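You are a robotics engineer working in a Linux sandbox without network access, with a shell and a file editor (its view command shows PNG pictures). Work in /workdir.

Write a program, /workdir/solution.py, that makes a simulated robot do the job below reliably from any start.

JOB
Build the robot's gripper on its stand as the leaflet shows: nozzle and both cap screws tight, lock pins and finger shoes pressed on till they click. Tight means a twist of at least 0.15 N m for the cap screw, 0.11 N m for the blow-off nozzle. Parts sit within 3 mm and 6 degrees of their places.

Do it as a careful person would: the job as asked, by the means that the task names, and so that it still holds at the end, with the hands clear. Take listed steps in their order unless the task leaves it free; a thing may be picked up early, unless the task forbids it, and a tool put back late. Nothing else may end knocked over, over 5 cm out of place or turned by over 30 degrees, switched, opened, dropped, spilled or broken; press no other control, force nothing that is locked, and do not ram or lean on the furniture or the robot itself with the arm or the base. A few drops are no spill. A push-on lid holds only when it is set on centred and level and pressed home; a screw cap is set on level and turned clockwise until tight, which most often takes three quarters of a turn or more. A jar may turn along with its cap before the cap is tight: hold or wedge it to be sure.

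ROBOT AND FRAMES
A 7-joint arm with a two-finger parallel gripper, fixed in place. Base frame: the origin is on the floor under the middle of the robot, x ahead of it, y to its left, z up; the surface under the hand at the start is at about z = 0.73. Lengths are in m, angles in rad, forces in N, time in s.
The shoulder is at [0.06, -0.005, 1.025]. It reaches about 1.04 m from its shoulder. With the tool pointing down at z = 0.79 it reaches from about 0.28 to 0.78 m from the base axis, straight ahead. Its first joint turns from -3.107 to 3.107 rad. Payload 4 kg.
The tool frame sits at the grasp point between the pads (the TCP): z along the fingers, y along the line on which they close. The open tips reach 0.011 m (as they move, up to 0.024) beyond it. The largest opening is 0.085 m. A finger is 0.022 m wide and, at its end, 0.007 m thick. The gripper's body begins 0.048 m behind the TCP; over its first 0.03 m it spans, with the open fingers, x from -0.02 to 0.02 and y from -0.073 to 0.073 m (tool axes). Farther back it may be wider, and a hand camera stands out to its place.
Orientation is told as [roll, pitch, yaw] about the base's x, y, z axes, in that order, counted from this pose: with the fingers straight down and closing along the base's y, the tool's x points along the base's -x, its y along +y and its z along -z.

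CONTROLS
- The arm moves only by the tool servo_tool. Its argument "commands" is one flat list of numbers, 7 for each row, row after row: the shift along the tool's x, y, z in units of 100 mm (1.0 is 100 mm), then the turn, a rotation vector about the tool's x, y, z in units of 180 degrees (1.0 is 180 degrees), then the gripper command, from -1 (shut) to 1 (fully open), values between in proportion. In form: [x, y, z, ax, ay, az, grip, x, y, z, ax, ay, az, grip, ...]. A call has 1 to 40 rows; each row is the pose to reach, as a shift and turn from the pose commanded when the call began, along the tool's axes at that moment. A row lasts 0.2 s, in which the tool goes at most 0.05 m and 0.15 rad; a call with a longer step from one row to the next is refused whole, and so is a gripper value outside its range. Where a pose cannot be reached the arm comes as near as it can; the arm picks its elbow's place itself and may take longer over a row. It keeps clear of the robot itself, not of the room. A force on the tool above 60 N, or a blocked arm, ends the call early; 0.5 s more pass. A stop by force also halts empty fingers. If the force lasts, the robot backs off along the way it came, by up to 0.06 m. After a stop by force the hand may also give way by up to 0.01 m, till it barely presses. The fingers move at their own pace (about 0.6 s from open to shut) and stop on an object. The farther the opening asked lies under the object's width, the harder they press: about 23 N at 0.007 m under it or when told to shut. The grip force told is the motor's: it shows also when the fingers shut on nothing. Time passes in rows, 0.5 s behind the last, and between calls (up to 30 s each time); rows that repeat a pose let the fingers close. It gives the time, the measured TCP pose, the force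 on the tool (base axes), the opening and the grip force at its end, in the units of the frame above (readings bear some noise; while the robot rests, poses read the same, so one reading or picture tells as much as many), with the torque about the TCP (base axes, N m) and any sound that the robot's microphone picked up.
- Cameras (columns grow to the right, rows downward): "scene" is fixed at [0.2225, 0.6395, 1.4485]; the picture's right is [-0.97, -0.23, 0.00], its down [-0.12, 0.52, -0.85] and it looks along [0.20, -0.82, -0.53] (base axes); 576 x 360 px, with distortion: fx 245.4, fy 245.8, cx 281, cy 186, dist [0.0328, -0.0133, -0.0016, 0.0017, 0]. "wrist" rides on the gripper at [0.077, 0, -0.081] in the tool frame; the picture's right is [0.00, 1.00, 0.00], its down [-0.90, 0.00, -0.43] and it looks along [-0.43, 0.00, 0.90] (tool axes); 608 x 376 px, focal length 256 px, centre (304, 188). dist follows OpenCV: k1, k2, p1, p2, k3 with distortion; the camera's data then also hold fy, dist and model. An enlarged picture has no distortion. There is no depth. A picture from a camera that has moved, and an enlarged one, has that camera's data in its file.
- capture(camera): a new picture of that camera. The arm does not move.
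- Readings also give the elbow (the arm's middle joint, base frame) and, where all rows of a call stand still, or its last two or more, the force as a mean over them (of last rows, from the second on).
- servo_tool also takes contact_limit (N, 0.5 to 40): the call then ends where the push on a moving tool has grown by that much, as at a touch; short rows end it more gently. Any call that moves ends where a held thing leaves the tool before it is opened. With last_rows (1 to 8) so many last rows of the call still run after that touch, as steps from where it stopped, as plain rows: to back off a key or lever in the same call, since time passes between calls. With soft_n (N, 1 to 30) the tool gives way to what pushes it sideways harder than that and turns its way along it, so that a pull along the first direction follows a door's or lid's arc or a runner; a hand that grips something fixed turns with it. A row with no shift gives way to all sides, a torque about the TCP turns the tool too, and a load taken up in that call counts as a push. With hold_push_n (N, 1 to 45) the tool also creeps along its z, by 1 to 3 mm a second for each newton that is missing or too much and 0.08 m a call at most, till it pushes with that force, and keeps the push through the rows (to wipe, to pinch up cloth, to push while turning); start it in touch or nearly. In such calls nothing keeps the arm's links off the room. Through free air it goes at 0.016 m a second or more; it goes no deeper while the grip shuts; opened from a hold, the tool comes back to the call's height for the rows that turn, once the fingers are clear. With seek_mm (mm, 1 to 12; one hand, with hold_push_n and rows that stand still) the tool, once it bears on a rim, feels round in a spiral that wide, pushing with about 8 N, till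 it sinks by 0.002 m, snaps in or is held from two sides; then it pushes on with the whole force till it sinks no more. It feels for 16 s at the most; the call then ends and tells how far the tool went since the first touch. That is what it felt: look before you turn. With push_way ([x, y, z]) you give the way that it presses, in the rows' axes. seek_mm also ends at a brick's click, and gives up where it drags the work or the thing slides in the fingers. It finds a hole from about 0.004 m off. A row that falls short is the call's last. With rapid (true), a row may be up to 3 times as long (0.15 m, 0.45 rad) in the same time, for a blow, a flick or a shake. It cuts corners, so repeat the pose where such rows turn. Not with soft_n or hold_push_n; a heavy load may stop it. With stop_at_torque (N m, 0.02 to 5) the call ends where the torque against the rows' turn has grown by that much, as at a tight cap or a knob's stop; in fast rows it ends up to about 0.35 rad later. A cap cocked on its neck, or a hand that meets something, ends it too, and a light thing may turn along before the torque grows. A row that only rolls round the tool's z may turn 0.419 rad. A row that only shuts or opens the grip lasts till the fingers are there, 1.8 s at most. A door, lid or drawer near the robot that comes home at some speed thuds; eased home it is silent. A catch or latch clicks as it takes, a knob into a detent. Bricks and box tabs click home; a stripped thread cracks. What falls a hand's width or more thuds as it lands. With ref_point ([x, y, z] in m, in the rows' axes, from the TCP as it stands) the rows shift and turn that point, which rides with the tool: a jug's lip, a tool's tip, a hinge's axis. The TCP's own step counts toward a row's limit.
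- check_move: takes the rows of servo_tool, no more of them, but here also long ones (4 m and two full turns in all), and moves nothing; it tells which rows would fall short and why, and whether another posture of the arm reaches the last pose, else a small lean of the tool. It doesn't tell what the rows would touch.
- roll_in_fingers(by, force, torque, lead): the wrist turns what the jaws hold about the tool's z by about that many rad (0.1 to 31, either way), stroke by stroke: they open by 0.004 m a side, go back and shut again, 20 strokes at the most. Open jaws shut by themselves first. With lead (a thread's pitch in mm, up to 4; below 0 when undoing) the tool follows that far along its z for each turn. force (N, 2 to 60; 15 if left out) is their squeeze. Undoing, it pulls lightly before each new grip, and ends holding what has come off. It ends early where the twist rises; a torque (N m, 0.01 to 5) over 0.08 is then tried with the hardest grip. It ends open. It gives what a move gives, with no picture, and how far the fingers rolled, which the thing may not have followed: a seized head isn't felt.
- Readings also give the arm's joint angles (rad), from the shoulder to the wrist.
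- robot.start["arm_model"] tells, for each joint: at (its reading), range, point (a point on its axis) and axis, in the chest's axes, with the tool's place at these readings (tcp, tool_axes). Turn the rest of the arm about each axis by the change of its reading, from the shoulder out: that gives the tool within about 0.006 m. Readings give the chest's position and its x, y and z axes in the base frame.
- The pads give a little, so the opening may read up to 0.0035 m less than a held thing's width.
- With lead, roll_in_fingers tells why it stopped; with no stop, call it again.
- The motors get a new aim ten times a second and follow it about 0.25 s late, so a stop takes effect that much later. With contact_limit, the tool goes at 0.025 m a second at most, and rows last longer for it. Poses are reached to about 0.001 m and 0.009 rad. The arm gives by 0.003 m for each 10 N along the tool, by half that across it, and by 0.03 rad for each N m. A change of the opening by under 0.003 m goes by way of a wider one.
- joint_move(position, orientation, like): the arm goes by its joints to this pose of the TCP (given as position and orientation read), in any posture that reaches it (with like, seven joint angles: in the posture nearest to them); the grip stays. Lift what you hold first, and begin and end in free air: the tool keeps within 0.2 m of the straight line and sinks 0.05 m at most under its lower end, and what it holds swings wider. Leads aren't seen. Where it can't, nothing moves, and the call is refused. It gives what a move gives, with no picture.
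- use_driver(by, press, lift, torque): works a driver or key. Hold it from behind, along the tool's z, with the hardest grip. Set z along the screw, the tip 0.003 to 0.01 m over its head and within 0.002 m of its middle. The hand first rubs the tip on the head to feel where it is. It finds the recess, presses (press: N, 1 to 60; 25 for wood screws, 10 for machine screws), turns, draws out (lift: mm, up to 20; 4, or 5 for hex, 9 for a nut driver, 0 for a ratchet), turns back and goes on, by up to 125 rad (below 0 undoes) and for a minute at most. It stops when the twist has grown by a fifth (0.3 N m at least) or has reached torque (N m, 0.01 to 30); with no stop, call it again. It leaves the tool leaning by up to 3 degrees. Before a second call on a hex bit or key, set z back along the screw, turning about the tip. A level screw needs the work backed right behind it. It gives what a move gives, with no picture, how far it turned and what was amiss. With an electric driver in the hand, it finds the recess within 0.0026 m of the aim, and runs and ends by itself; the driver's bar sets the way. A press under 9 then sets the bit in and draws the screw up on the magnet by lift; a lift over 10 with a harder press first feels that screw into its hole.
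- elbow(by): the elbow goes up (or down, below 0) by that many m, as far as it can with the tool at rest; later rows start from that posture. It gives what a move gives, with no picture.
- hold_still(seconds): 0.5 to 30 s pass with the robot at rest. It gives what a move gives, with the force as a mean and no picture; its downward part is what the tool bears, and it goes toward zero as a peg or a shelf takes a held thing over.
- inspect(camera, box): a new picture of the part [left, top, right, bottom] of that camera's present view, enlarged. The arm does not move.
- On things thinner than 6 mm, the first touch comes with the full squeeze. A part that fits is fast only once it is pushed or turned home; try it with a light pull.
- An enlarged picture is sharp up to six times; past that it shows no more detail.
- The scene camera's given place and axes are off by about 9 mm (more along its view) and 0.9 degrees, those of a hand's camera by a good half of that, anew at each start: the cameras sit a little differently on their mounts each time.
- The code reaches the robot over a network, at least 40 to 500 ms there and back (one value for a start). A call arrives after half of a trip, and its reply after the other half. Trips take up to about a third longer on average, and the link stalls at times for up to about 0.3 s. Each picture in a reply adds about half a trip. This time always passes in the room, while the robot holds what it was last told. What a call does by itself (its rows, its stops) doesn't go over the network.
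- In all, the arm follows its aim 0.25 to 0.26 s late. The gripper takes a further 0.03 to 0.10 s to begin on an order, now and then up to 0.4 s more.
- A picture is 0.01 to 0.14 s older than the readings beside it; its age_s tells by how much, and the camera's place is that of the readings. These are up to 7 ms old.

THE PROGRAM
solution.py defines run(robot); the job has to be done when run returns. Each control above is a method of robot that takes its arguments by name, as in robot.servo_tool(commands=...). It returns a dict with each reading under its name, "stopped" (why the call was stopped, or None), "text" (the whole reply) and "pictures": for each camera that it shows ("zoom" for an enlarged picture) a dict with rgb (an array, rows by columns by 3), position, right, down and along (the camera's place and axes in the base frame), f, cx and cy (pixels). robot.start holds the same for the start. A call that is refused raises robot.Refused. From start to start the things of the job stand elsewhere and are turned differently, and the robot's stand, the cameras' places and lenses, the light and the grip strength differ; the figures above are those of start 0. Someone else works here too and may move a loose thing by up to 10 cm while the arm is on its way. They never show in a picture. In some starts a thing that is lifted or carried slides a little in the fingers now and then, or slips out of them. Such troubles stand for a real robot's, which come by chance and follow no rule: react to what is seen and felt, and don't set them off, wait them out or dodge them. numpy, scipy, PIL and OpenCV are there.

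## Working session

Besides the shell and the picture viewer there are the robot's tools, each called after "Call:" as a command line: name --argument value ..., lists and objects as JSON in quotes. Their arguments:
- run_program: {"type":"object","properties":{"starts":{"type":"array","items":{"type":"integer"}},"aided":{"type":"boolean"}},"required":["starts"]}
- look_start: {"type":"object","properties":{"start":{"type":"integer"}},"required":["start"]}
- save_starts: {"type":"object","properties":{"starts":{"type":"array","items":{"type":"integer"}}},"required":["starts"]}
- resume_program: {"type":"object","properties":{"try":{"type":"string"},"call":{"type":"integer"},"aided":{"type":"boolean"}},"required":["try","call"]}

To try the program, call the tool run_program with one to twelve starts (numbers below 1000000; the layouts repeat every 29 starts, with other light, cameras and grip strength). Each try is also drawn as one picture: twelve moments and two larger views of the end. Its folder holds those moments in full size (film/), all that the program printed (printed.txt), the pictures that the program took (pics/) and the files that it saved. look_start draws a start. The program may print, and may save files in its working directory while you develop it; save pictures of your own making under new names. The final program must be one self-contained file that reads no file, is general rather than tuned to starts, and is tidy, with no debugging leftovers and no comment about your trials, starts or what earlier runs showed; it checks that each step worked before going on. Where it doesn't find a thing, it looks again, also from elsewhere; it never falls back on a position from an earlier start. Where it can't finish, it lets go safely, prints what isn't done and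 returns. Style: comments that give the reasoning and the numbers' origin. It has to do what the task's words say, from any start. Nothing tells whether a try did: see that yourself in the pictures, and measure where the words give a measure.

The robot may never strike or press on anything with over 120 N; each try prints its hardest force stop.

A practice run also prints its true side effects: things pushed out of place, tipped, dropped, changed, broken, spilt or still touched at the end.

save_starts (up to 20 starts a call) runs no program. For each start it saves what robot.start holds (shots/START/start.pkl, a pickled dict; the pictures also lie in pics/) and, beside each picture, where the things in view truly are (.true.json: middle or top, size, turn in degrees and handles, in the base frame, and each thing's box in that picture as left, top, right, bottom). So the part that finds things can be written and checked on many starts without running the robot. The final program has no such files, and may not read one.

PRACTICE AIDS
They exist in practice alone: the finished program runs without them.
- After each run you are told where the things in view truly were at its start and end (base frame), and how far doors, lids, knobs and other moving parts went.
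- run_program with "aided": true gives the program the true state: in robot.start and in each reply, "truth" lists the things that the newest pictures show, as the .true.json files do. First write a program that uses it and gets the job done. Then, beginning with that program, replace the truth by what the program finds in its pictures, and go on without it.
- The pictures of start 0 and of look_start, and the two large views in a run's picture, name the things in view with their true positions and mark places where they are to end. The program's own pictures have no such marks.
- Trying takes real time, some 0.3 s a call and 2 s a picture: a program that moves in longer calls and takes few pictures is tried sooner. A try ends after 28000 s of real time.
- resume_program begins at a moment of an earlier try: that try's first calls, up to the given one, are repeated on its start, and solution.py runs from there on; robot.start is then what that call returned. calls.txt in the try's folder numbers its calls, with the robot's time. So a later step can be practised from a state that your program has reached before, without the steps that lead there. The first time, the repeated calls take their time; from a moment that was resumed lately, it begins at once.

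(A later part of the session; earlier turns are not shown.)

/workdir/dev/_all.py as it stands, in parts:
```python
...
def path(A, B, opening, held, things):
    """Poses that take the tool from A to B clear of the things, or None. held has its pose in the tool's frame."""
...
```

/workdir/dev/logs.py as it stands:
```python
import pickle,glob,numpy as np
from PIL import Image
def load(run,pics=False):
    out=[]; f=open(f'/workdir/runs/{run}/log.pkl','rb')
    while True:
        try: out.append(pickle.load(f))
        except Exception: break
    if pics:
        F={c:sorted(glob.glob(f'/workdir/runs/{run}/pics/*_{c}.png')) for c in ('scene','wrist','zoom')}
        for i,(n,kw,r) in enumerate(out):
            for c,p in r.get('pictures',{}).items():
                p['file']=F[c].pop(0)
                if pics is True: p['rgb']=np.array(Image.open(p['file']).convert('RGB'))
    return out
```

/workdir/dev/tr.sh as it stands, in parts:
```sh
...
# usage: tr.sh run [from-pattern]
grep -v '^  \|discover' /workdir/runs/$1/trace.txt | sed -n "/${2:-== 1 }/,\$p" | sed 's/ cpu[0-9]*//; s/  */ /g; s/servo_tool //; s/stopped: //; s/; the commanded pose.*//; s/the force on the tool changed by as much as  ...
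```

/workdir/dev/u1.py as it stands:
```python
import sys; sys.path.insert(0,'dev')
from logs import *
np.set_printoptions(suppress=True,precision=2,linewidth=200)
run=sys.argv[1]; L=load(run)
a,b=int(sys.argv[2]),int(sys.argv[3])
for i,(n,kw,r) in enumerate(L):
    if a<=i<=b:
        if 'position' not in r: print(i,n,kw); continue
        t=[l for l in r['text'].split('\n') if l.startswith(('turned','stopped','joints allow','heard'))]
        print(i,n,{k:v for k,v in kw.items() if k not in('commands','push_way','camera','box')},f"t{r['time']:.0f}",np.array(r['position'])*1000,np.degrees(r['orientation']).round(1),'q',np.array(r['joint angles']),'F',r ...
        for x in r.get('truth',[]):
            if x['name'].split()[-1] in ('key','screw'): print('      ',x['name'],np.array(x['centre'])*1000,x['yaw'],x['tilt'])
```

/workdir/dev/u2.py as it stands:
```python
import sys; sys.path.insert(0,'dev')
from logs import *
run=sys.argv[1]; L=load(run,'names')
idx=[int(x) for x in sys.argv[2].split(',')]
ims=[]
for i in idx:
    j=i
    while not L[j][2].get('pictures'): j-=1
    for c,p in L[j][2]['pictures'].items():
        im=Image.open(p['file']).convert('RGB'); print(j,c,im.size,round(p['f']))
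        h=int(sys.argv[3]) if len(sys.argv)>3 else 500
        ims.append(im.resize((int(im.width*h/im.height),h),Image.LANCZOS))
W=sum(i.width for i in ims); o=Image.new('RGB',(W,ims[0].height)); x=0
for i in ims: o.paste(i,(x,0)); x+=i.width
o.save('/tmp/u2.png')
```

View /tmp/u2.png

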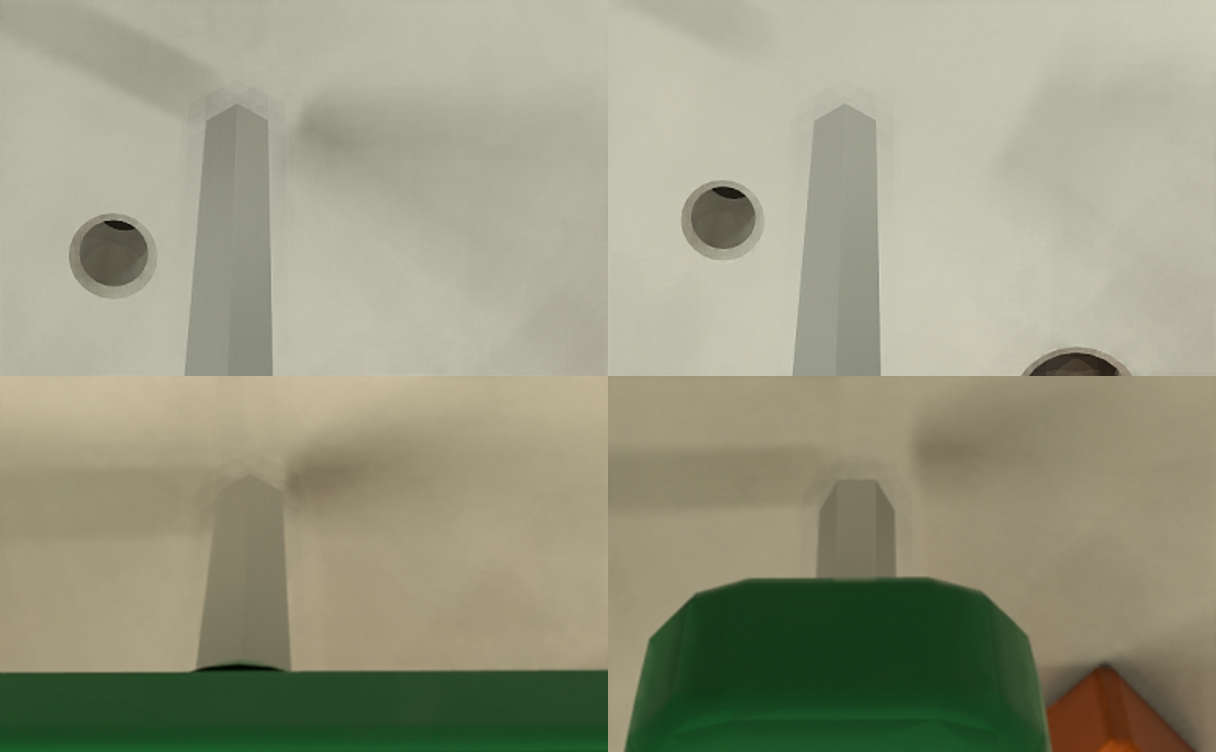

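```bash
cd /workdir; python3 dev/u1.py 022_start3 212 223 | grep -v "key" | sed 's/\["joints.*"\]//; s/"joints allow[^"]*"//' | cut -c1-230; python3 dev/u1.py 022_start3 125 134 | grep -v "key" | sed 's/\["joints.*"\]//; s/"joints allow[^"]*"//' | cut -c1-230; grep leaflet runs/022_start*/trace.txt | cut -c1-150; python3 dev/u2.py 022_start3 218,134,311 376
```

```text
212 servo_tool {} t452 [ 383.7 -117.9  818.4] [-30.1  17.2 157.2] q [-1.16  0.61 -0.37  2.33 -1.07  0.45  1.57] F [0.7, 0.3, 0.1] w 0.0851 
       cap screw [446. -89. 743.] 144.0 0
       cap screw [613.  11. 794.] -178.0 0
213 inspect {'camera': 'wrist', 'box': [262, 124, 332, 184]}
214 servo_tool {} t457 [449.3 -90.8 816. ] [  0.1   0.1 167.8] q [ 0.02  0.56  0.35  2.   -0.3   0.63  0.31] F [0.1, -0.1, 0.3] w 0.0244 
       cap screw [446. -89. 743.] 144.0 0
       cap screw [613.  11. 794.] -178.0 0
215 inspect {'camera': 'wrist', 'box': [275, 174, 322, 232]}
216 servo_tool {'contact_limit': 6} t459 [448.3 -90.5 795.1] [  0.2   0.1 167.8] q [-0.    0.6   0.32  2.01 -0.33  0.57  0.34] F [0.2, 0.1, -1.4] w 0.0244 
       cap screw [420. -46. 735.] 93.0 79
       cap screw [613.  11. 794.] -178.0 0
217 servo_tool {'contact_limit': 6} t460 [449.1 -90.3 790.5] [  0.2   0.1 167.8] q [-0.01  0.62  0.31  2.01 -0.34  0.56  0.34] F [0.2, -0.2, 0.3] w 0.0244 
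       cap screw [420. -46. 735.] 93.0 79
       cap screw [613.  11. 794.] -178.0 0
218 servo_tool {'contact_limit': 6} t462 [450.2 -89.5 793.3] [  0.1   0.1 167.8] q [-0.    0.61  0.32  2.01 -0.33  0.57  0.33] F [0.1, -0.7, 0.5] w 0.0244 
       cap screw [420. -46. 735.] 93.0 79
       cap screw [613.  11. 794.] -178.0 0
219 servo_tool {'contact_limit': 6} t464 [450.  -89.9 773. ] [ -0.2  -0.2 168.3] q [-0.03  0.66  0.28  2.01 -0.35  0.52  0.36] F [0.9, -0.4, 0.1] w 0.0244 
       cap screw [420. -46. 735.] 93.0 79
       cap screw [613.  11. 794.] -178.0 0
220 servo_tool {} t465 [450.1 -89.8 773.2] [ -0.2  -0.2 168.3] q [-0.03  0.66  0.28  2.01 -0.35  0.52  0.36] F [0.3, -0.5, 0.3] w 0.0001 
       cap screw [420. -46. 735.] 93.0 79
       cap screw [613.  11. 794.] -178.0 0
221 servo_tool {} t466 [450.1 -89.8 773.1] [ -0.2  -0.2 168.3] q [-0.03  0.66  0.28  2.01 -0.35  0.52  0.36] F [-0.4, -0.3, 0.1] w 0.0243 
       cap screw [420. -46. 735.] 93.0 79
       cap screw [613.  11. 794.] -178.0 0
222 servo_tool {'contact_limit': 15} t469 [450.2 -89.1 819.9] [ -0.2  -0.2 168.3] q [ 0.01  0.56  0.34  1.98 -0.29  0.65  0.31] F [0.0, -0.7, 0.4] w 0.0243 
       cap screw [420. -46. 735.] 93.0 79
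       cap screw [613.  11. 794.] -178.0 0
223 servo_tool {} t471 [404.8 -78.5 837.4] [ -0.3  11.4 167.2] q [-0.02  0.36  0.27  2.31 -0.36  0.3   0.38] F [0.0, 0.3, 0.1] w 0.0848 
       cap screw [420. -46. 735.] 93.0 79
       cap screw [613.  11. 794.] -178.0 0
125 servo_tool {} t289 [ 530.5 -202.   818.9] [ -0.3   0.2 162.7] q [-0.21  0.73  0.32  1.59 -0.29  0.85  0.35] F [1.0, -0.1, -0.1] w 0.0247 
       cap screw [446. -89. 743.] 144.0 0
       cap screw [ 527. -201.  743.] 65.0 0
126 inspect {'camera': 'wrist', 'box': [277, 173, 323, 230]}
127 servo_tool {'contact_limit': 6} t290 [ 529.6 -202.7  798.5] [ -0.3   0.2 162.6] q [-0.22  0.77  0.31  1.61 -0.3   0.81  0.36] F [0.2, -1.1, -0.3] w 0.0247 
       cap screw [446. -89. 743.] 144.0 0
       cap screw [ 527. -201.  743.] 65.0 0
128 servo_tool {'contact_limit': 6} t292 [ 529.5 -202.8  793.3] [ -0.3   0.2 162.7] q [-0.23  0.78  0.31  1.61 -0.31  0.8   0.36] F [0.2, 0.4, -0.5] w 0.0247 
       cap screw [446. -89. 743.] 144.0 0
       cap screw [ 527. -201.  743.] 65.0 0
129 servo_tool {'contact_limit': 6} t293 [ 530.4 -202.2  792.2] [  0.1  -0.1 162.2] q [-0.21  0.78  0.31  1.61 -0.3   0.8   0.35] F [0.2, 0.3, -0.2] w 0.0247 
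       cap screw [446. -89. 743.] 144.0 0
       cap screw [ 527. -201.  743.] 65.0 0
130 servo_tool {'contact_limit': 6} t296 [ 530.8 -202.6  774.5] [  0.1  -0.1 162.2] q [-0.22  0.81  0.3   1.61 -0.31  0.76  0.35] F [-0.1, -0.7, 0.1] w 0.0247 
       cap screw [446. -89. 743.] 144.0 0
       cap screw [ 527. -201.  743.] 65.0 0
131 servo_tool {} t297 [ 531.1 -202.6  775. ] [  0.1  -0.1 162.2] q [-0.22  0.81  0.3   1.61 -0.31  0.77  0.35] F [0.3, 0.1, 2.4] w 0.0119 
       cap screw [446. -89. 743.] 144.0 0
       cap screw [ 527. -201.  743.] 71.0 1
132 servo_tool {'contact_limit': 20} t298 [ 531.2 -202.6  781. ] [  0.1  -0.1 162.2] q [-0.22  0.8   0.3   1.61 -0.31  0.78  0.35] F [0.5, 0.6, 0.1] w 0.0119 
       cap screw [446. -89. 743.] 144.0 0
       cap screw [ 527. -201.  749.] 71.0 1
133 servo_tool {} t305 [618.   13.2 854.7] [ -0.2  -0.5 -89.2] q [-0.03  0.77 -0.1   1.35  0.09  1.03  1.5 ] F [-0.1, 0.7, -0.8] w 0.0119 
       cap screw [446. -89. 743.] 144.0 0
       cap screw [618.   8. 823.] 180.0 1
134 inspect {'camera': 'wrist', 'box': [269, 200, 329, 278]}
runs/022_start1/trace.txt:[59 112s cpu6]  leaflet [ 90. 292. 130.] b0.77 cam [ 3.6  2.8 10.3] bias [-0.9 -0.6 -0.1]
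runs/022_start16/trace.txt:[63 107s cpu6]  leaflet [ 67. 267. 130.] b0.69 cam [2.  2.6 1.1] bias [-0.8 -0.3 -0.4]
runs/022_start3/trace.txt:[57 93s cpu6]  leaflet [ 20. 303. 130.] b0.83 cam [ 2.8 -2.5 -9. ] bias [-0.3 -1.   0.1]
runs/022_start9/trace.txt:[57 91s cpu6]  leaflet [ 67. 309. 130.] b0.76 cam [5.1 2.2 4.7] bias [ 0.4  0.9 -0.3]
215 zoom (608, 376) 1663
134 zoom (608, 376) 1237
311 zoom (608, 376) 1237
```

View /tmp/u2.png

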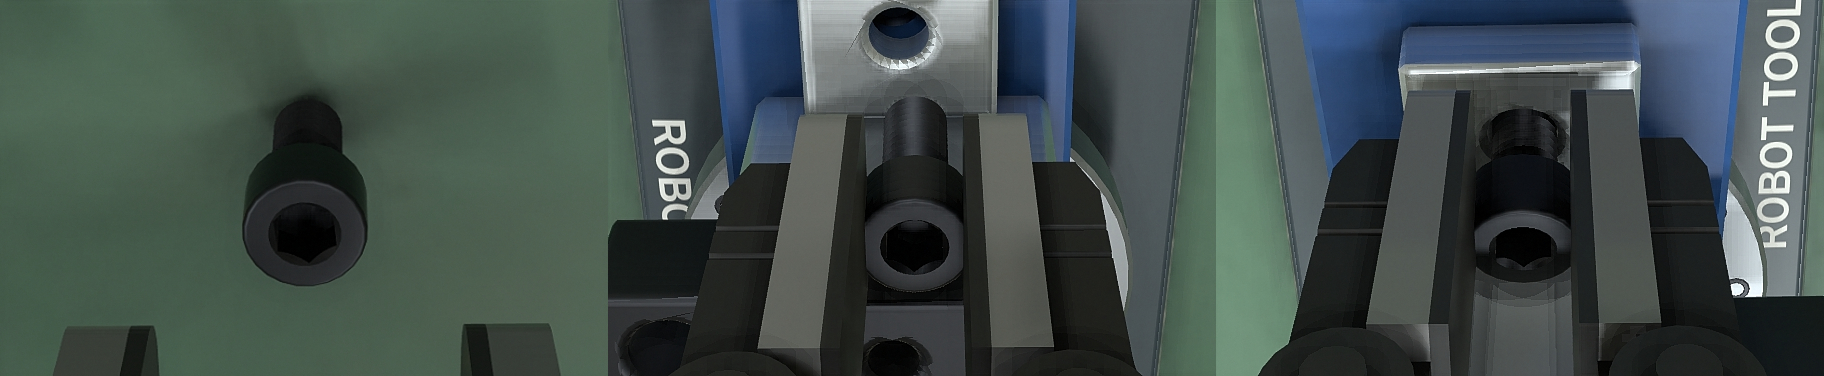

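```bash
cd /workdir; for f in runs/018*/trace.txt runs/019*/trace.txt runs/020*/trace.txt runs/022_start{3,16,9}/trace.txt; do grep -h "==\| plan\| rescue\| pick\| hold " $f | awk '/==/{n=$NF} / plan| rescue/{p=$5" "$6" "$9" "$10} / pick /{w=$5" "$7} / hold /{if(w!=""){print n, p, w, $(NF-1),$NF; w=""}}'; done | sort | awk '{printf "%s | ", $0; if(NR%3==0) print ""}' | sed 's/True //g; s/tilt //g' | cut -c1-200
```

```text
back 15/15 w72 at[ -0. 72.0 0/3 | back 15/15 w72 at[ -0. 72.0 1/1 | body 0/0 w44 at[ 0. 43.8 0/0 | 
body 0/0 w44 at[ 0. 43.8 0/0 | body 0/0 w44 at[ 0. 44.0 0.] 0.0deg | body 0/0 w44 at[ 0. 44.0 0/0 | 
body 0/0 w44 at[ 0. 44.0 0/0 | body 0/0 w44 at[ 0. 44.1 0.] 0.0deg | body 0/0 w44 at[ 0. 44.1 0/0 | 
body 0/0 w44 at[ 0. 44.1 0/0 | body 0/0 w44 at[ 0. 44.1 0/0 | body 0/0 w44 at[ 0. 44.2 0/0 | 
body 0/0 w44 at[ 0. 44.2 0/0 | body 0/0 w44 at[ 0. 44.2 0/0 | dowel 0/0 w10 at[ 0. 10.0 0/1 | 
dowel 0/0 w10 at[ 0. 10.1 -0.2] 2.0deg | dowel 0/0 w10 at[ 0. 10.1 0/0 | dowel 0/0 w10 at[ 0. 10.1 0/1 | 
dowel 0/0 w10 at[ 0. 10.2 0/1 | dowel 0/0 w10 at[ 0. 9.7 0/0 | dowel 0/0 w10 at[ 0. 9.7 0/1 | 
dowel 0/0 w10 at[ 0. 9.8 0.] 0.0deg | dowel 0/0 w10 at[ 0. 9.8 0/1 | dowel 0/0 w10 at[ 0. 9.9 0.] 0.0deg | 
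dowel 0/0 w10 at[-7. -5.] 9.9 0/2 | dowel 6/0 w10 at[ 0. 9.7 -0.3] 3.7deg | finger 0/0 w12 at[ 0. 12.5 0/0 | 
finger 0/0 w24 at[ 0. 24.0 0/0 | nozzle 0/0 w20 at[ 0. 19.1 0.] 0.0deg | nozzle 0/0 w20 at[ 0. 19.6 0/0 | 
pin 0/0 w16 at[ 0. 15.6 0/1 | pin 0/0 w16 at[-4. -5.] 16.0 0/0 | plate 0/0 w54 at[ 0. 53.8 0.] 0.0deg | 
plate 0/0 w54 at[ 0. 53.9 0.] 0.0deg | plate 0/0 w54 at[ 0. 53.9 0/0 | plate 0/0 w54 at[ 0. 53.9 1/0 | 
plate 0/0 w54 at[ 0. 54.0 0/0 | plate 0/0 w54 at[ 0. 54.0 0/0 | plate 0/0 w54 at[ 0. 54.0 0/1 | 
plate 0/0 w54 at[ 0. 54.3 0/0 | plate 0/0 w54 at[ 0. 54.3 0/1 | plate 0/0 w54 at[15. -4.] 53.9 0/0 | 
screw 0/0 w13 at[ 4. 11.3 1/1 | screw 0/0 w13 at[ 4. 11.6 0/0 | screw 0/0 w13 at[ 4. 12.5 0/1 | 
screw 0/0 w13 at[ 4. 12.8 0/0 | screw 0/0 w13 at[-4. -4.] 11.5 -1.9] 0.2deg | screw 0/0 w13 at[-4. -4.] 11.6 0/0 | 
screw 0/0 w13 at[-4. -4.] 11.9 0/1 | screw 0/0 w13 at[-4. -4.] 12.6 0/0 | screw 0/0 w13 at[-4. -4.] 12.7 0/0 | 
screw 0/0 w13 at[-4. -4.] 12.9 0/0 | screw 0/0 w13 at[-4. -4.] 12.9 0/2 | screw 0/0 w13 at[-4. -4.] 12.9 1/3 | 
screw 0/0 w13 at[-4. -4.] 13.0 0/0 | screw 0/0 w13 at[-4. -4.] 13.2 0/3 | screw 0/0 w13 at[-4. -4.] 13.3 -1.1] 0.2deg | 
screw 0/0 w13 at[-7. -4.] 11.4 1/13 | screw 13/65 w13 at[ 0. 12.7 0/2 | screw 2/0 w13 at[ 4. 12.6 0/1 | 
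screw 2/0 w13 at[-4. -4.] 12.5 -1.1] 0.1deg | screw 2/0 w13 at[-4. -4.] 13.1 0/3 | screw 9/72 w13 at[ 4. 12.8 3/1 | 
screws 0/0 w18 at[ 0. 18.0 0/0 | screws 0/0 w18 at[ 0. 18.0 0/1 | screws 0/0 w18 at[ 0. 18.1 0/1 | 
screws 0/0 w18 at[ 0. 18.2 1/1 | screws 15/15 w72 at[ -0. 72.2 1/1 | screws 15/15 w72 at[ -0. 72.3 1/0 | 
screws 22/22 w72 at[ 0. 72.2 1/1 | screws 3/0 w18 at[ 0. 18.2 0/1 | screws 5/0 w18 at[ 0. 18.2 1/1 | 
screws 8/8 w72 at[ 0. 71.7 3/0 | sensor 0/0 w14 at[ 4. 13.8 0.1] 1.9deg | sensor 0/0 w14 at[ 4. 14.2 0/0 | 
sensor 0/0 w14 at[ 4. 14.3 0/1 | shoe 0/0 w24 at[ 0. 23.8 0/0 | shoe 0/0 w24 at[ 0. 24.1 0/0 | 
stand 0/0 w10 at[ 0. 10.3 0/1 | stand 0/0 w10 at[ 0. 9.5 0.] 0.0deg | stand 0/0 w13 at[ 0. 11.5 0/0 | 
stand 0/0 w13 at[ 0. 12.7 0/1 | stand 0/0 w13 at[ 0. 13.0 0/3 | stand 0/0 w13 at[-4. -4.] 12.8 ] 2.8deg | 
stand 0/0 w13 at[-7. -4.] 12.6 2/0 | stand 0/0 w24 at[ 0. 24.0 0.3] 1.9deg | stand 0/0 w44 at[ 0. 43.7 -0.6] 0.2deg | 
stand 1/8 w10 at[-3. -5.] 9.9 9/7 | stand 4/0 w13 at[-0. -2.] 13.3 0/4 | 
```

```bash
cd /workdir; sed -n '36,75p' runs/020_start10/trace.txt | sed 's/ cpu[0-9]*//; s/  */ /g' | cut -c1-170; python3 - <<'E'
import sys; sys.path.insert(0,'dev')
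from logs import *
L=load('020_start10')
for i in range(130,150):
    n,kw,r=L[i]
    print(i,n,r.get('position'),r.get('gripper_width'),[(t['centre'],t['tilt']) for t in r.get('truth',[]) if 'dowel' in t['name']])
E
```

```text
[125 255s] == 3 mounting the left dowel
[129 262s] measure dowel [-204. 80. 12.] b0.52 err [ 0.7 0.1 -1.4] tilt 0/0
[129 262s] measure dowel [-204. 80. 12.] b0.50 err [ 0.7 0.1 -1.3] tilt 0/0
[129 262s] plan 0/0 w10 o22/22 c0.0/0.0 at[-4. -5.]
[137 277s] pick True width 9.5
[138 280s] . servo_tool {} | stopped in row 9: the held thing left the tool; the commanded pose is now the measured one 
[138 280s] !! TROUBLE <run_path>.Trouble: the dowel has left the fingers
[140 283s] == 3 mounting the left dowel
[144 288s] measure adapter plate [16. 0. 46.] b0.80 err [ 1.1 -0.1 -1.1] dyaw -0.0 tilt 0/0
[150 299s] measure dowel [-94. 39. 14.] b0.00 err [ 20.6 -35.1 0.5] tilt 0/0
[150 299s] discover dowel
[156 307s] discover dowel
[196 375s] discover dowel
[196 375s] !! TROUBLE <run_path>.Trouble: the dowel is not to be seen
[198 397s] == 3 mounting the left dowel
[204 408s] measure adapter plate [16. 0. 47.] b0.81 err [ 1.1 -0.1 0.1] dyaw -0.0 tilt 0/0
[208 416s] measure dowel [-93. 38. 9.] b0.00 err [ 20.1 -36.6 -4.2] tilt 0/0
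[208 416s] measure dowel [-92. 38. 8.] b0.00 err [ 19.8 -37.1 -4.7] tilt 0/0
[208 416s] discover dowel
[214 424s] discover dowel
[254 496s] discover dowel
[254 496s] !! TROUBLE <run_path>.Trouble: the dowel is not to be seen
[256 520s] == 3 mounting the left dowel
[260 527s] measure adapter plate [16. 0. 47.] b0.79 err [ 1.1 -0.1 0.1] dyaw -0.0 tilt 0/0
[264 534s] measure dowel [-91. 38. 5.] b0.00 err [ 20.1 -37.9 -8.1] tilt 0/0
[264 534s] measure dowel [-89. 40. 10.] b0.00 err [ 22.2 -39.8 -3.2] tilt 0/0
[264 534s] discover dowel
[274 564s] measure dowel [-4. 2. 59.] b0.00 err [ -16.7 -125.5 46.5] tilt 0/0
[274 564s] measure dowel [-3. 1. 67.] b0.00 err [ -16.8 -125.9 54.2] tilt 0/0
[274 564s] discover dowel
[314 623s] discover dowel
[314 623s] !! TROUBLE <run_path>.Trouble: the dowel is not to be seen
[317 648s] end
130 servo_tool [0.6993, 0.149, 0.8152] 0.0222 [([0.695, 0.149, 0.743], 0), ([0.634, 0.074, 0.743], 0)]
131 inspect None None [([0.695, 0.149, 0.743], 0), ([0.634, 0.074, 0.743], 0)]
132 servo_tool [0.6992, 0.1486, 0.795] 0.0222 [([0.695, 0.149, 0.743], 0), ([0.634, 0.074, 0.743], 0)]
133 servo_tool [0.6997, 0.1489, 0.7909] 0.0222 [([0.695, 0.149, 0.743], 0), ([0.634, 0.074, 0.743], 0)]
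134 servo_tool [0.6988, 0.1495, 0.79] 0.0222 [([0.695, 0.149, 0.743], 0), ([0.634, 0.074, 0.743], 0)]
135 servo_tool [0.699, 0.1492, 0.7711] 0.0222 [([0.695, 0.149, 0.743], 0), ([0.634, 0.074, 0.743], 0)]
136 servo_tool [0.699, 0.1496, 0.7705] 0.0095 [([0.695, 0.15, 0.743], 1), ([0.634, 0.074, 0.743], 0)]
137 servo_tool [0.6993, 0.1498, 0.7785] 0.0095 [([0.695, 0.15, 0.751], 1), ([0.634, 0.074, 0.743], 0)]
138 servo_tool [0.6584, 0.0438, 0.8651] 0.0 [([0.703, 0.156, 0.735], 90), ([0.634, 0.074, 0.743], 0)]
139 servo_tool [0.6587, 0.0497, 0.8654] 0.0081 [([0.703, 0.156, 0.735], 90), ([0.634, 0.074, 0.743], 0)]
140 servo_tool [0.6583, 0.0497, 0.911] 0.0081 [([0.703, 0.156, 0.735], 90), ([0.634, 0.074, 0.743], 0)]
141 servo_tool [0.5657, -0.066, 0.9666] 0.085 [([0.703, 0.156, 0.735], 90), ([0.634, 0.074, 0.743], 0)]
142 inspect None None [([0.703, 0.156, 0.735], 90), ([0.634, 0.074, 0.743], 0)]
143 servo_tool [0.5529, 0.0245, 0.9355] 0.085 [([0.703, 0.156, 0.735], 90), ([0.634, 0.074, 0.743], 0)]
144 inspect None None [([0.703, 0.156, 0.735], 90), ([0.634, 0.074, 0.743], 0)]
145 servo_tool [0.6053, 0.0399, 0.8301] 0.085 [([0.703, 0.156, 0.735], 90), ([0.634, 0.074, 0.743], 0)]
146 inspect None None [([0.703, 0.156, 0.735], 90), ([0.634, 0.074, 0.743], 0)]
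147 servo_tool [0.5911, -0.0268, 0.8612] 0.085 [([0.703, 0.156, 0.735], 90), ([0.634, 0.074, 0.743], 0)]
148 elbow [0.5912, -0.0267, 0.8612] 0.085 [([0.703, 0.156, 0.735], 90), ([0.634, 0.074, 0.743], 0)]
149 servo_tool [0.5912, -0.0269, 0.8625] 0.085 [([0.703, 0.156, 0.735], 90), ([0.634, 0.074, 0.743], 0)]
```

```bash
cd /workdir; ls; wc -l src/*; cat src/0_head.py src/a_geometry.py src/b_arm.py
```

```text
dev
pics
runs
shots
solution.py
src
start0
    9 src/0_head.py
   62 src/a_geometry.py
  142 src/b_arm.py
  251 src/c_shapes.py
  400 src/d_vision.py
  293 src/e_plan.py
  375 src/f_hand.py
  158 src/g_job.py
 1690 total
"""Builds the gripper on its stand as the leaflet shows."""
import functools
import itertools

import cv2
import numpy as np
from scipy.sparse.csgraph import dijkstra
from scipy.spatial.transform import Rotation

# ---------------------------------------------------------------- geometry
# All lengths are in mm and all poses are 4 x 4 matrices; only Arm and View speak in metres.

PI = np.pi
UP = np.array([0.0, 0.0, 1.0])


def unit(v):
    return v / np.maximum(np.linalg.norm(v, axis=-1, keepdims=True), 1e-9)


def shift(x=0.0, y=0.0, z=0.0):
    T = np.eye(4)
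    T[:3, 3] = x, y, z
    return T


def turn(x=0.0, y=0.0, z=0.0):
    """The pose turned by the rotation vector (x, y, z)."""
    T = np.eye(4)
    T[:3, :3] = cv2.Rodrigues(np.array([x, y, z], float))[0]
    return T


def frame(x, z, origin):
    """The pose with this z axis and with its x axis as near to x as can be."""
    T = shift(*origin)
    T[:3, 2] = unit(np.asarray(z, float))
    T[:3, 1] = unit(np.cross(T[:3, 2], x))
    T[:3, 0] = np.cross(T[:3, 1], T[:3, 2])
    return T


def inv(T):
    U = np.eye(4)
    U[:3, :3] = T[:3, :3].T
    U[:3, 3] = -U[:3, :3] @ T[:3, 3]
    return U


def carry(T, points):
    return np.asarray(points, float) @ T[:3, :3].T + T[:3, 3]


def rotation_vector(T):
    return Rotation.from_matrix(T[:3, :3]).as_rotvec()


def angle_between(a, b):
    return float(np.arccos(np.clip(unit(a) @ unit(b), -1, 1)))


def gap(A, B):
    """Distance and angle from one pose to another."""
    D = inv(A) @ B
    return float(np.linalg.norm(D[:3, 3])), float(np.arccos(np.clip((np.trace(D[:3, :3]) - 1) / 2, -1, 1)))


def heading(T):
    return np.arctan2(T[1, 0], T[0, 0])


# ---------------------------------------------------------------- the arm

SHOULDER = np.array([60.0, 0.0, 1025.0])
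UPPER_ARM, FOREARM, WRIST_TO_TCP = 421.0, 314.0, 310.0      # between the axes of arm_model
FINGERS_DOWN = np.diag([-1.0, 1.0, -1.0])                   # the tool at orientation [0, 0, 0]
WIDEST = 85.0
BENCH = 730.0


class Trouble(Exception):
    """A step did not work; the text says what was seen or felt."""


def joints_for(T):
    """Joint angles for tool poses with the elbow straight up; NaN where there are none.

    The limits are narrower than the joints' own, so that the arm is never stretched,
    never has a straight wrist and has room left for corrections.
    """
    w = T[..., :3, 3] - WRIST_TO_TCP * T[..., :3, 2] - SHOULDER
    outward = (w[..., :2] * unit(T[..., :2, 3] - SHOULDER[:2])).sum(-1)
    q1 = np.arctan2(w[..., 1], w[..., 0])
    q4 = np.arccos(np.clip(((w * w).sum(-1) - UPPER_ARM ** 2 - FOREARM ** 2) / (2 * UPPER_ARM * FOREARM), -1, 1))
    q2 = (np.arctan2(np.hypot(w[..., 0], w[..., 1]), w[..., 2])
          - np.arctan2(FOREARM * np.sin(q4), UPPER_ARM + FOREARM * np.cos(q4)))
    c1, s1, c, s = np.cos(q1), np.sin(q1), np.cos(q2 + q4), np.sin(q2 + q4)
    forearm = np.moveaxis(np.array([[c * c1, c * s1, -s], [-s1, c1, 0 * s], [s * c1, s * s1, c]]), (0, 1), (-2, -1))
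    M = forearm @ T[..., :3, :3]
    q5, q6 = -np.arctan2(M[..., 1, 2], M[..., 0, 2]), np.arccos(np.clip(M[..., 2, 2], -1, 1))
    q7 = np.arctan2(M[..., 2, 1], M[..., 2, 0])
    within = (outward > 240) & (0.3 < q4) & (q4 < 2.35) & (abs(q5) < 2) & (0.25 < q6) & (q6 < 1.9) & (abs(q7) < 2.75)
    return np.where(within[..., None], np.stack([q1, q2, 0 * q1, q4, q5, q6, q7], -1), np.nan)


def strain(T):
    """How awkward tool poses are for the arm; infinite where they are out of reach."""
    _, q2, _, q4, _, q6, q7 = np.moveaxis(joints_for(T), -1, 0)
    near_limits = np.maximum(0.1 - q2, 0) + np.maximum(0.6 - q4, 0) + np.maximum(0.55 - q6, 0)
    return np.nan_to_num(2 * near_limits + 0.1 * q7 ** 2, nan=np.inf)


def pose_for(q):
    T = shift(*SHOULDER) @ turn(z=q[0]) @ turn(y=q[1]) @ shift(z=UPPER_ARM) @ turn(y=q[3])
    T = T @ shift(z=FOREARM) @ turn(z=-q[4]) @ turn(y=q[5]) @ turn(z=PI - q[6])
    return T @ shift(z=WRIST_TO_TCP)


def straight(A, B, step=45.0):
    """Poses on the straight line from A (left out) to B, each within a row's limits."""
    D = inv(A) @ B
    v = rotation_vector(D)
    n = max(1, int(np.ceil(max(np.linalg.norm(D[:3, 3]) / step, np.linalg.norm(v) / 0.14))))
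    return [A @ shift(*D[:3, 3] * k / n) @ turn(*v * k / n) for k in range(1, n + 1)]


def swing(A, B):
    """Poses from A (left out) to B with all joints turning evenly, so none meets a limit."""
    a, b = joints_for(A), joints_for(B)
    if np.isnan(a + b).any():
        return straight(A, B)
    distance, angle = gap(A, B)
    n = max(0, int(distance / 48) - 1, int(angle / 0.145) - 1)
    while True:
        share = np.cumsum([0.5] + [1.0] * n + [0.6, 0.25, 0.05])     # an abrupt stop makes the arm sway
        poses = [pose_for(a + (b - a) * s / share[-1]) for s in share]
        steps = np.array([gap(P, Q) for P, Q in zip([A] + poses, poses)])
        excess = (steps / (48.0, 0.145)).max()
        if excess <= 1:
            return poses
        n = max(n + 1, int(n * excess))


class Arm:
    """The robot's controls in mm and poses. `pose` is measured, `aim` is commanded."""

    def __init__(self, robot):
        self.robot, self.bias = robot, np.zeros(3)
        self.read(robot.start)
        self.aim = self.pose
        self.opening = WIDEST

    def read(self, reply):
        self.pose = shift(*np.array(reply["position"]) * 1000 + self.bias)
        self.pose[:3, :3] = Rotation.from_euler("xyz", reply["orientation"]).as_matrix() @ FINGERS_DOWN
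        self.joints = np.array(reply["joint angles"])
        self.width = reply["gripper_width"] * 1000
        self.force = np.array(reply["contact_force"])
        self.stopped = reply["stopped"]
        self.text = reply["text"]

    def rebase(self, offset):
        """Shifts the frame in which the poses are told."""
        self.bias, self.pose, self.aim = self.bias + offset, shift(*offset) @ self.pose, shift(*offset) @ self.aim

    def control(self, name, **arguments):
        """Runs a control that moves the tool in a way of its own."""
        self.read(getattr(self.robot, name)(**arguments))
        self.aim = self.pose

    def follow(self, poses, opening=None, **options):
        """Goes through the poses; tells whether it came to the last one without a stop."""
        self.opening = self.opening if opening is None else float(np.clip(opening, 0, WIDEST))
        grip = 2 * self.opening / WIDEST - 1
        for first in range(0, len(poses), 40):
            chunk, back = poses[first:first + 40], inv(self.aim)
            rows = [[*(back @ T)[:3, 3] / 100, *rotation_vector(back @ T) / PI, grip] for T in chunk]
            self.read(self.robot.servo_tool(commands=[float(x) for x in np.ravel(rows)], **options))
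            distance, angle = gap(self.pose, chunk[-1])
            if self.stopped or distance > 4 or angle > 0.04:
                self.aim = self.pose
                return False
            self.aim = chunk[-1]
        return True

    def move(self, T, opening=None, step=45.0, rest=0, **options):
        return self.follow(straight(self.aim, T, step) + [T] * rest, opening, **options)

    def settle(self, T, **options):
        """Goes to T and corrects what the readings show to be off; aims are rounded to 1 mm."""
        for _ in range(3):
            if not self.move(T, rest=2, **options) and self.stopped:
                return False
            distance, angle = gap(self.pose, T)
            if distance < 1.0 and angle < 0.009:
                return True
            self.aim = self.pose
        return distance < 2.5 and angle < 0.02

    def press(self, way, force, rows, **options):
        """Pushes this way with a force for so many rows; tells whether something clicked."""
        self.follow([self.aim] * rows, hold_push_n=force, push_way=(way @ self.aim[:3, :3]).tolist(), **options)
        self.aim = self.pose
        return any("click" in line for line in self.text.splitlines() if not line.startswith("stopped"))

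    def unfold(self, T):
        """Goes to T by the joints, into the posture that joints_for describes."""
        angles = Rotation.from_matrix(T[:3, :3] @ FINGERS_DOWN).as_euler("xyz")
        self.control("joint_move", position=((T[:3, 3] - self.bias) / 1000).tolist(),
                     orientation=angles.tolist(), like=joints_for(T).tolist())
        self.aim = T
```

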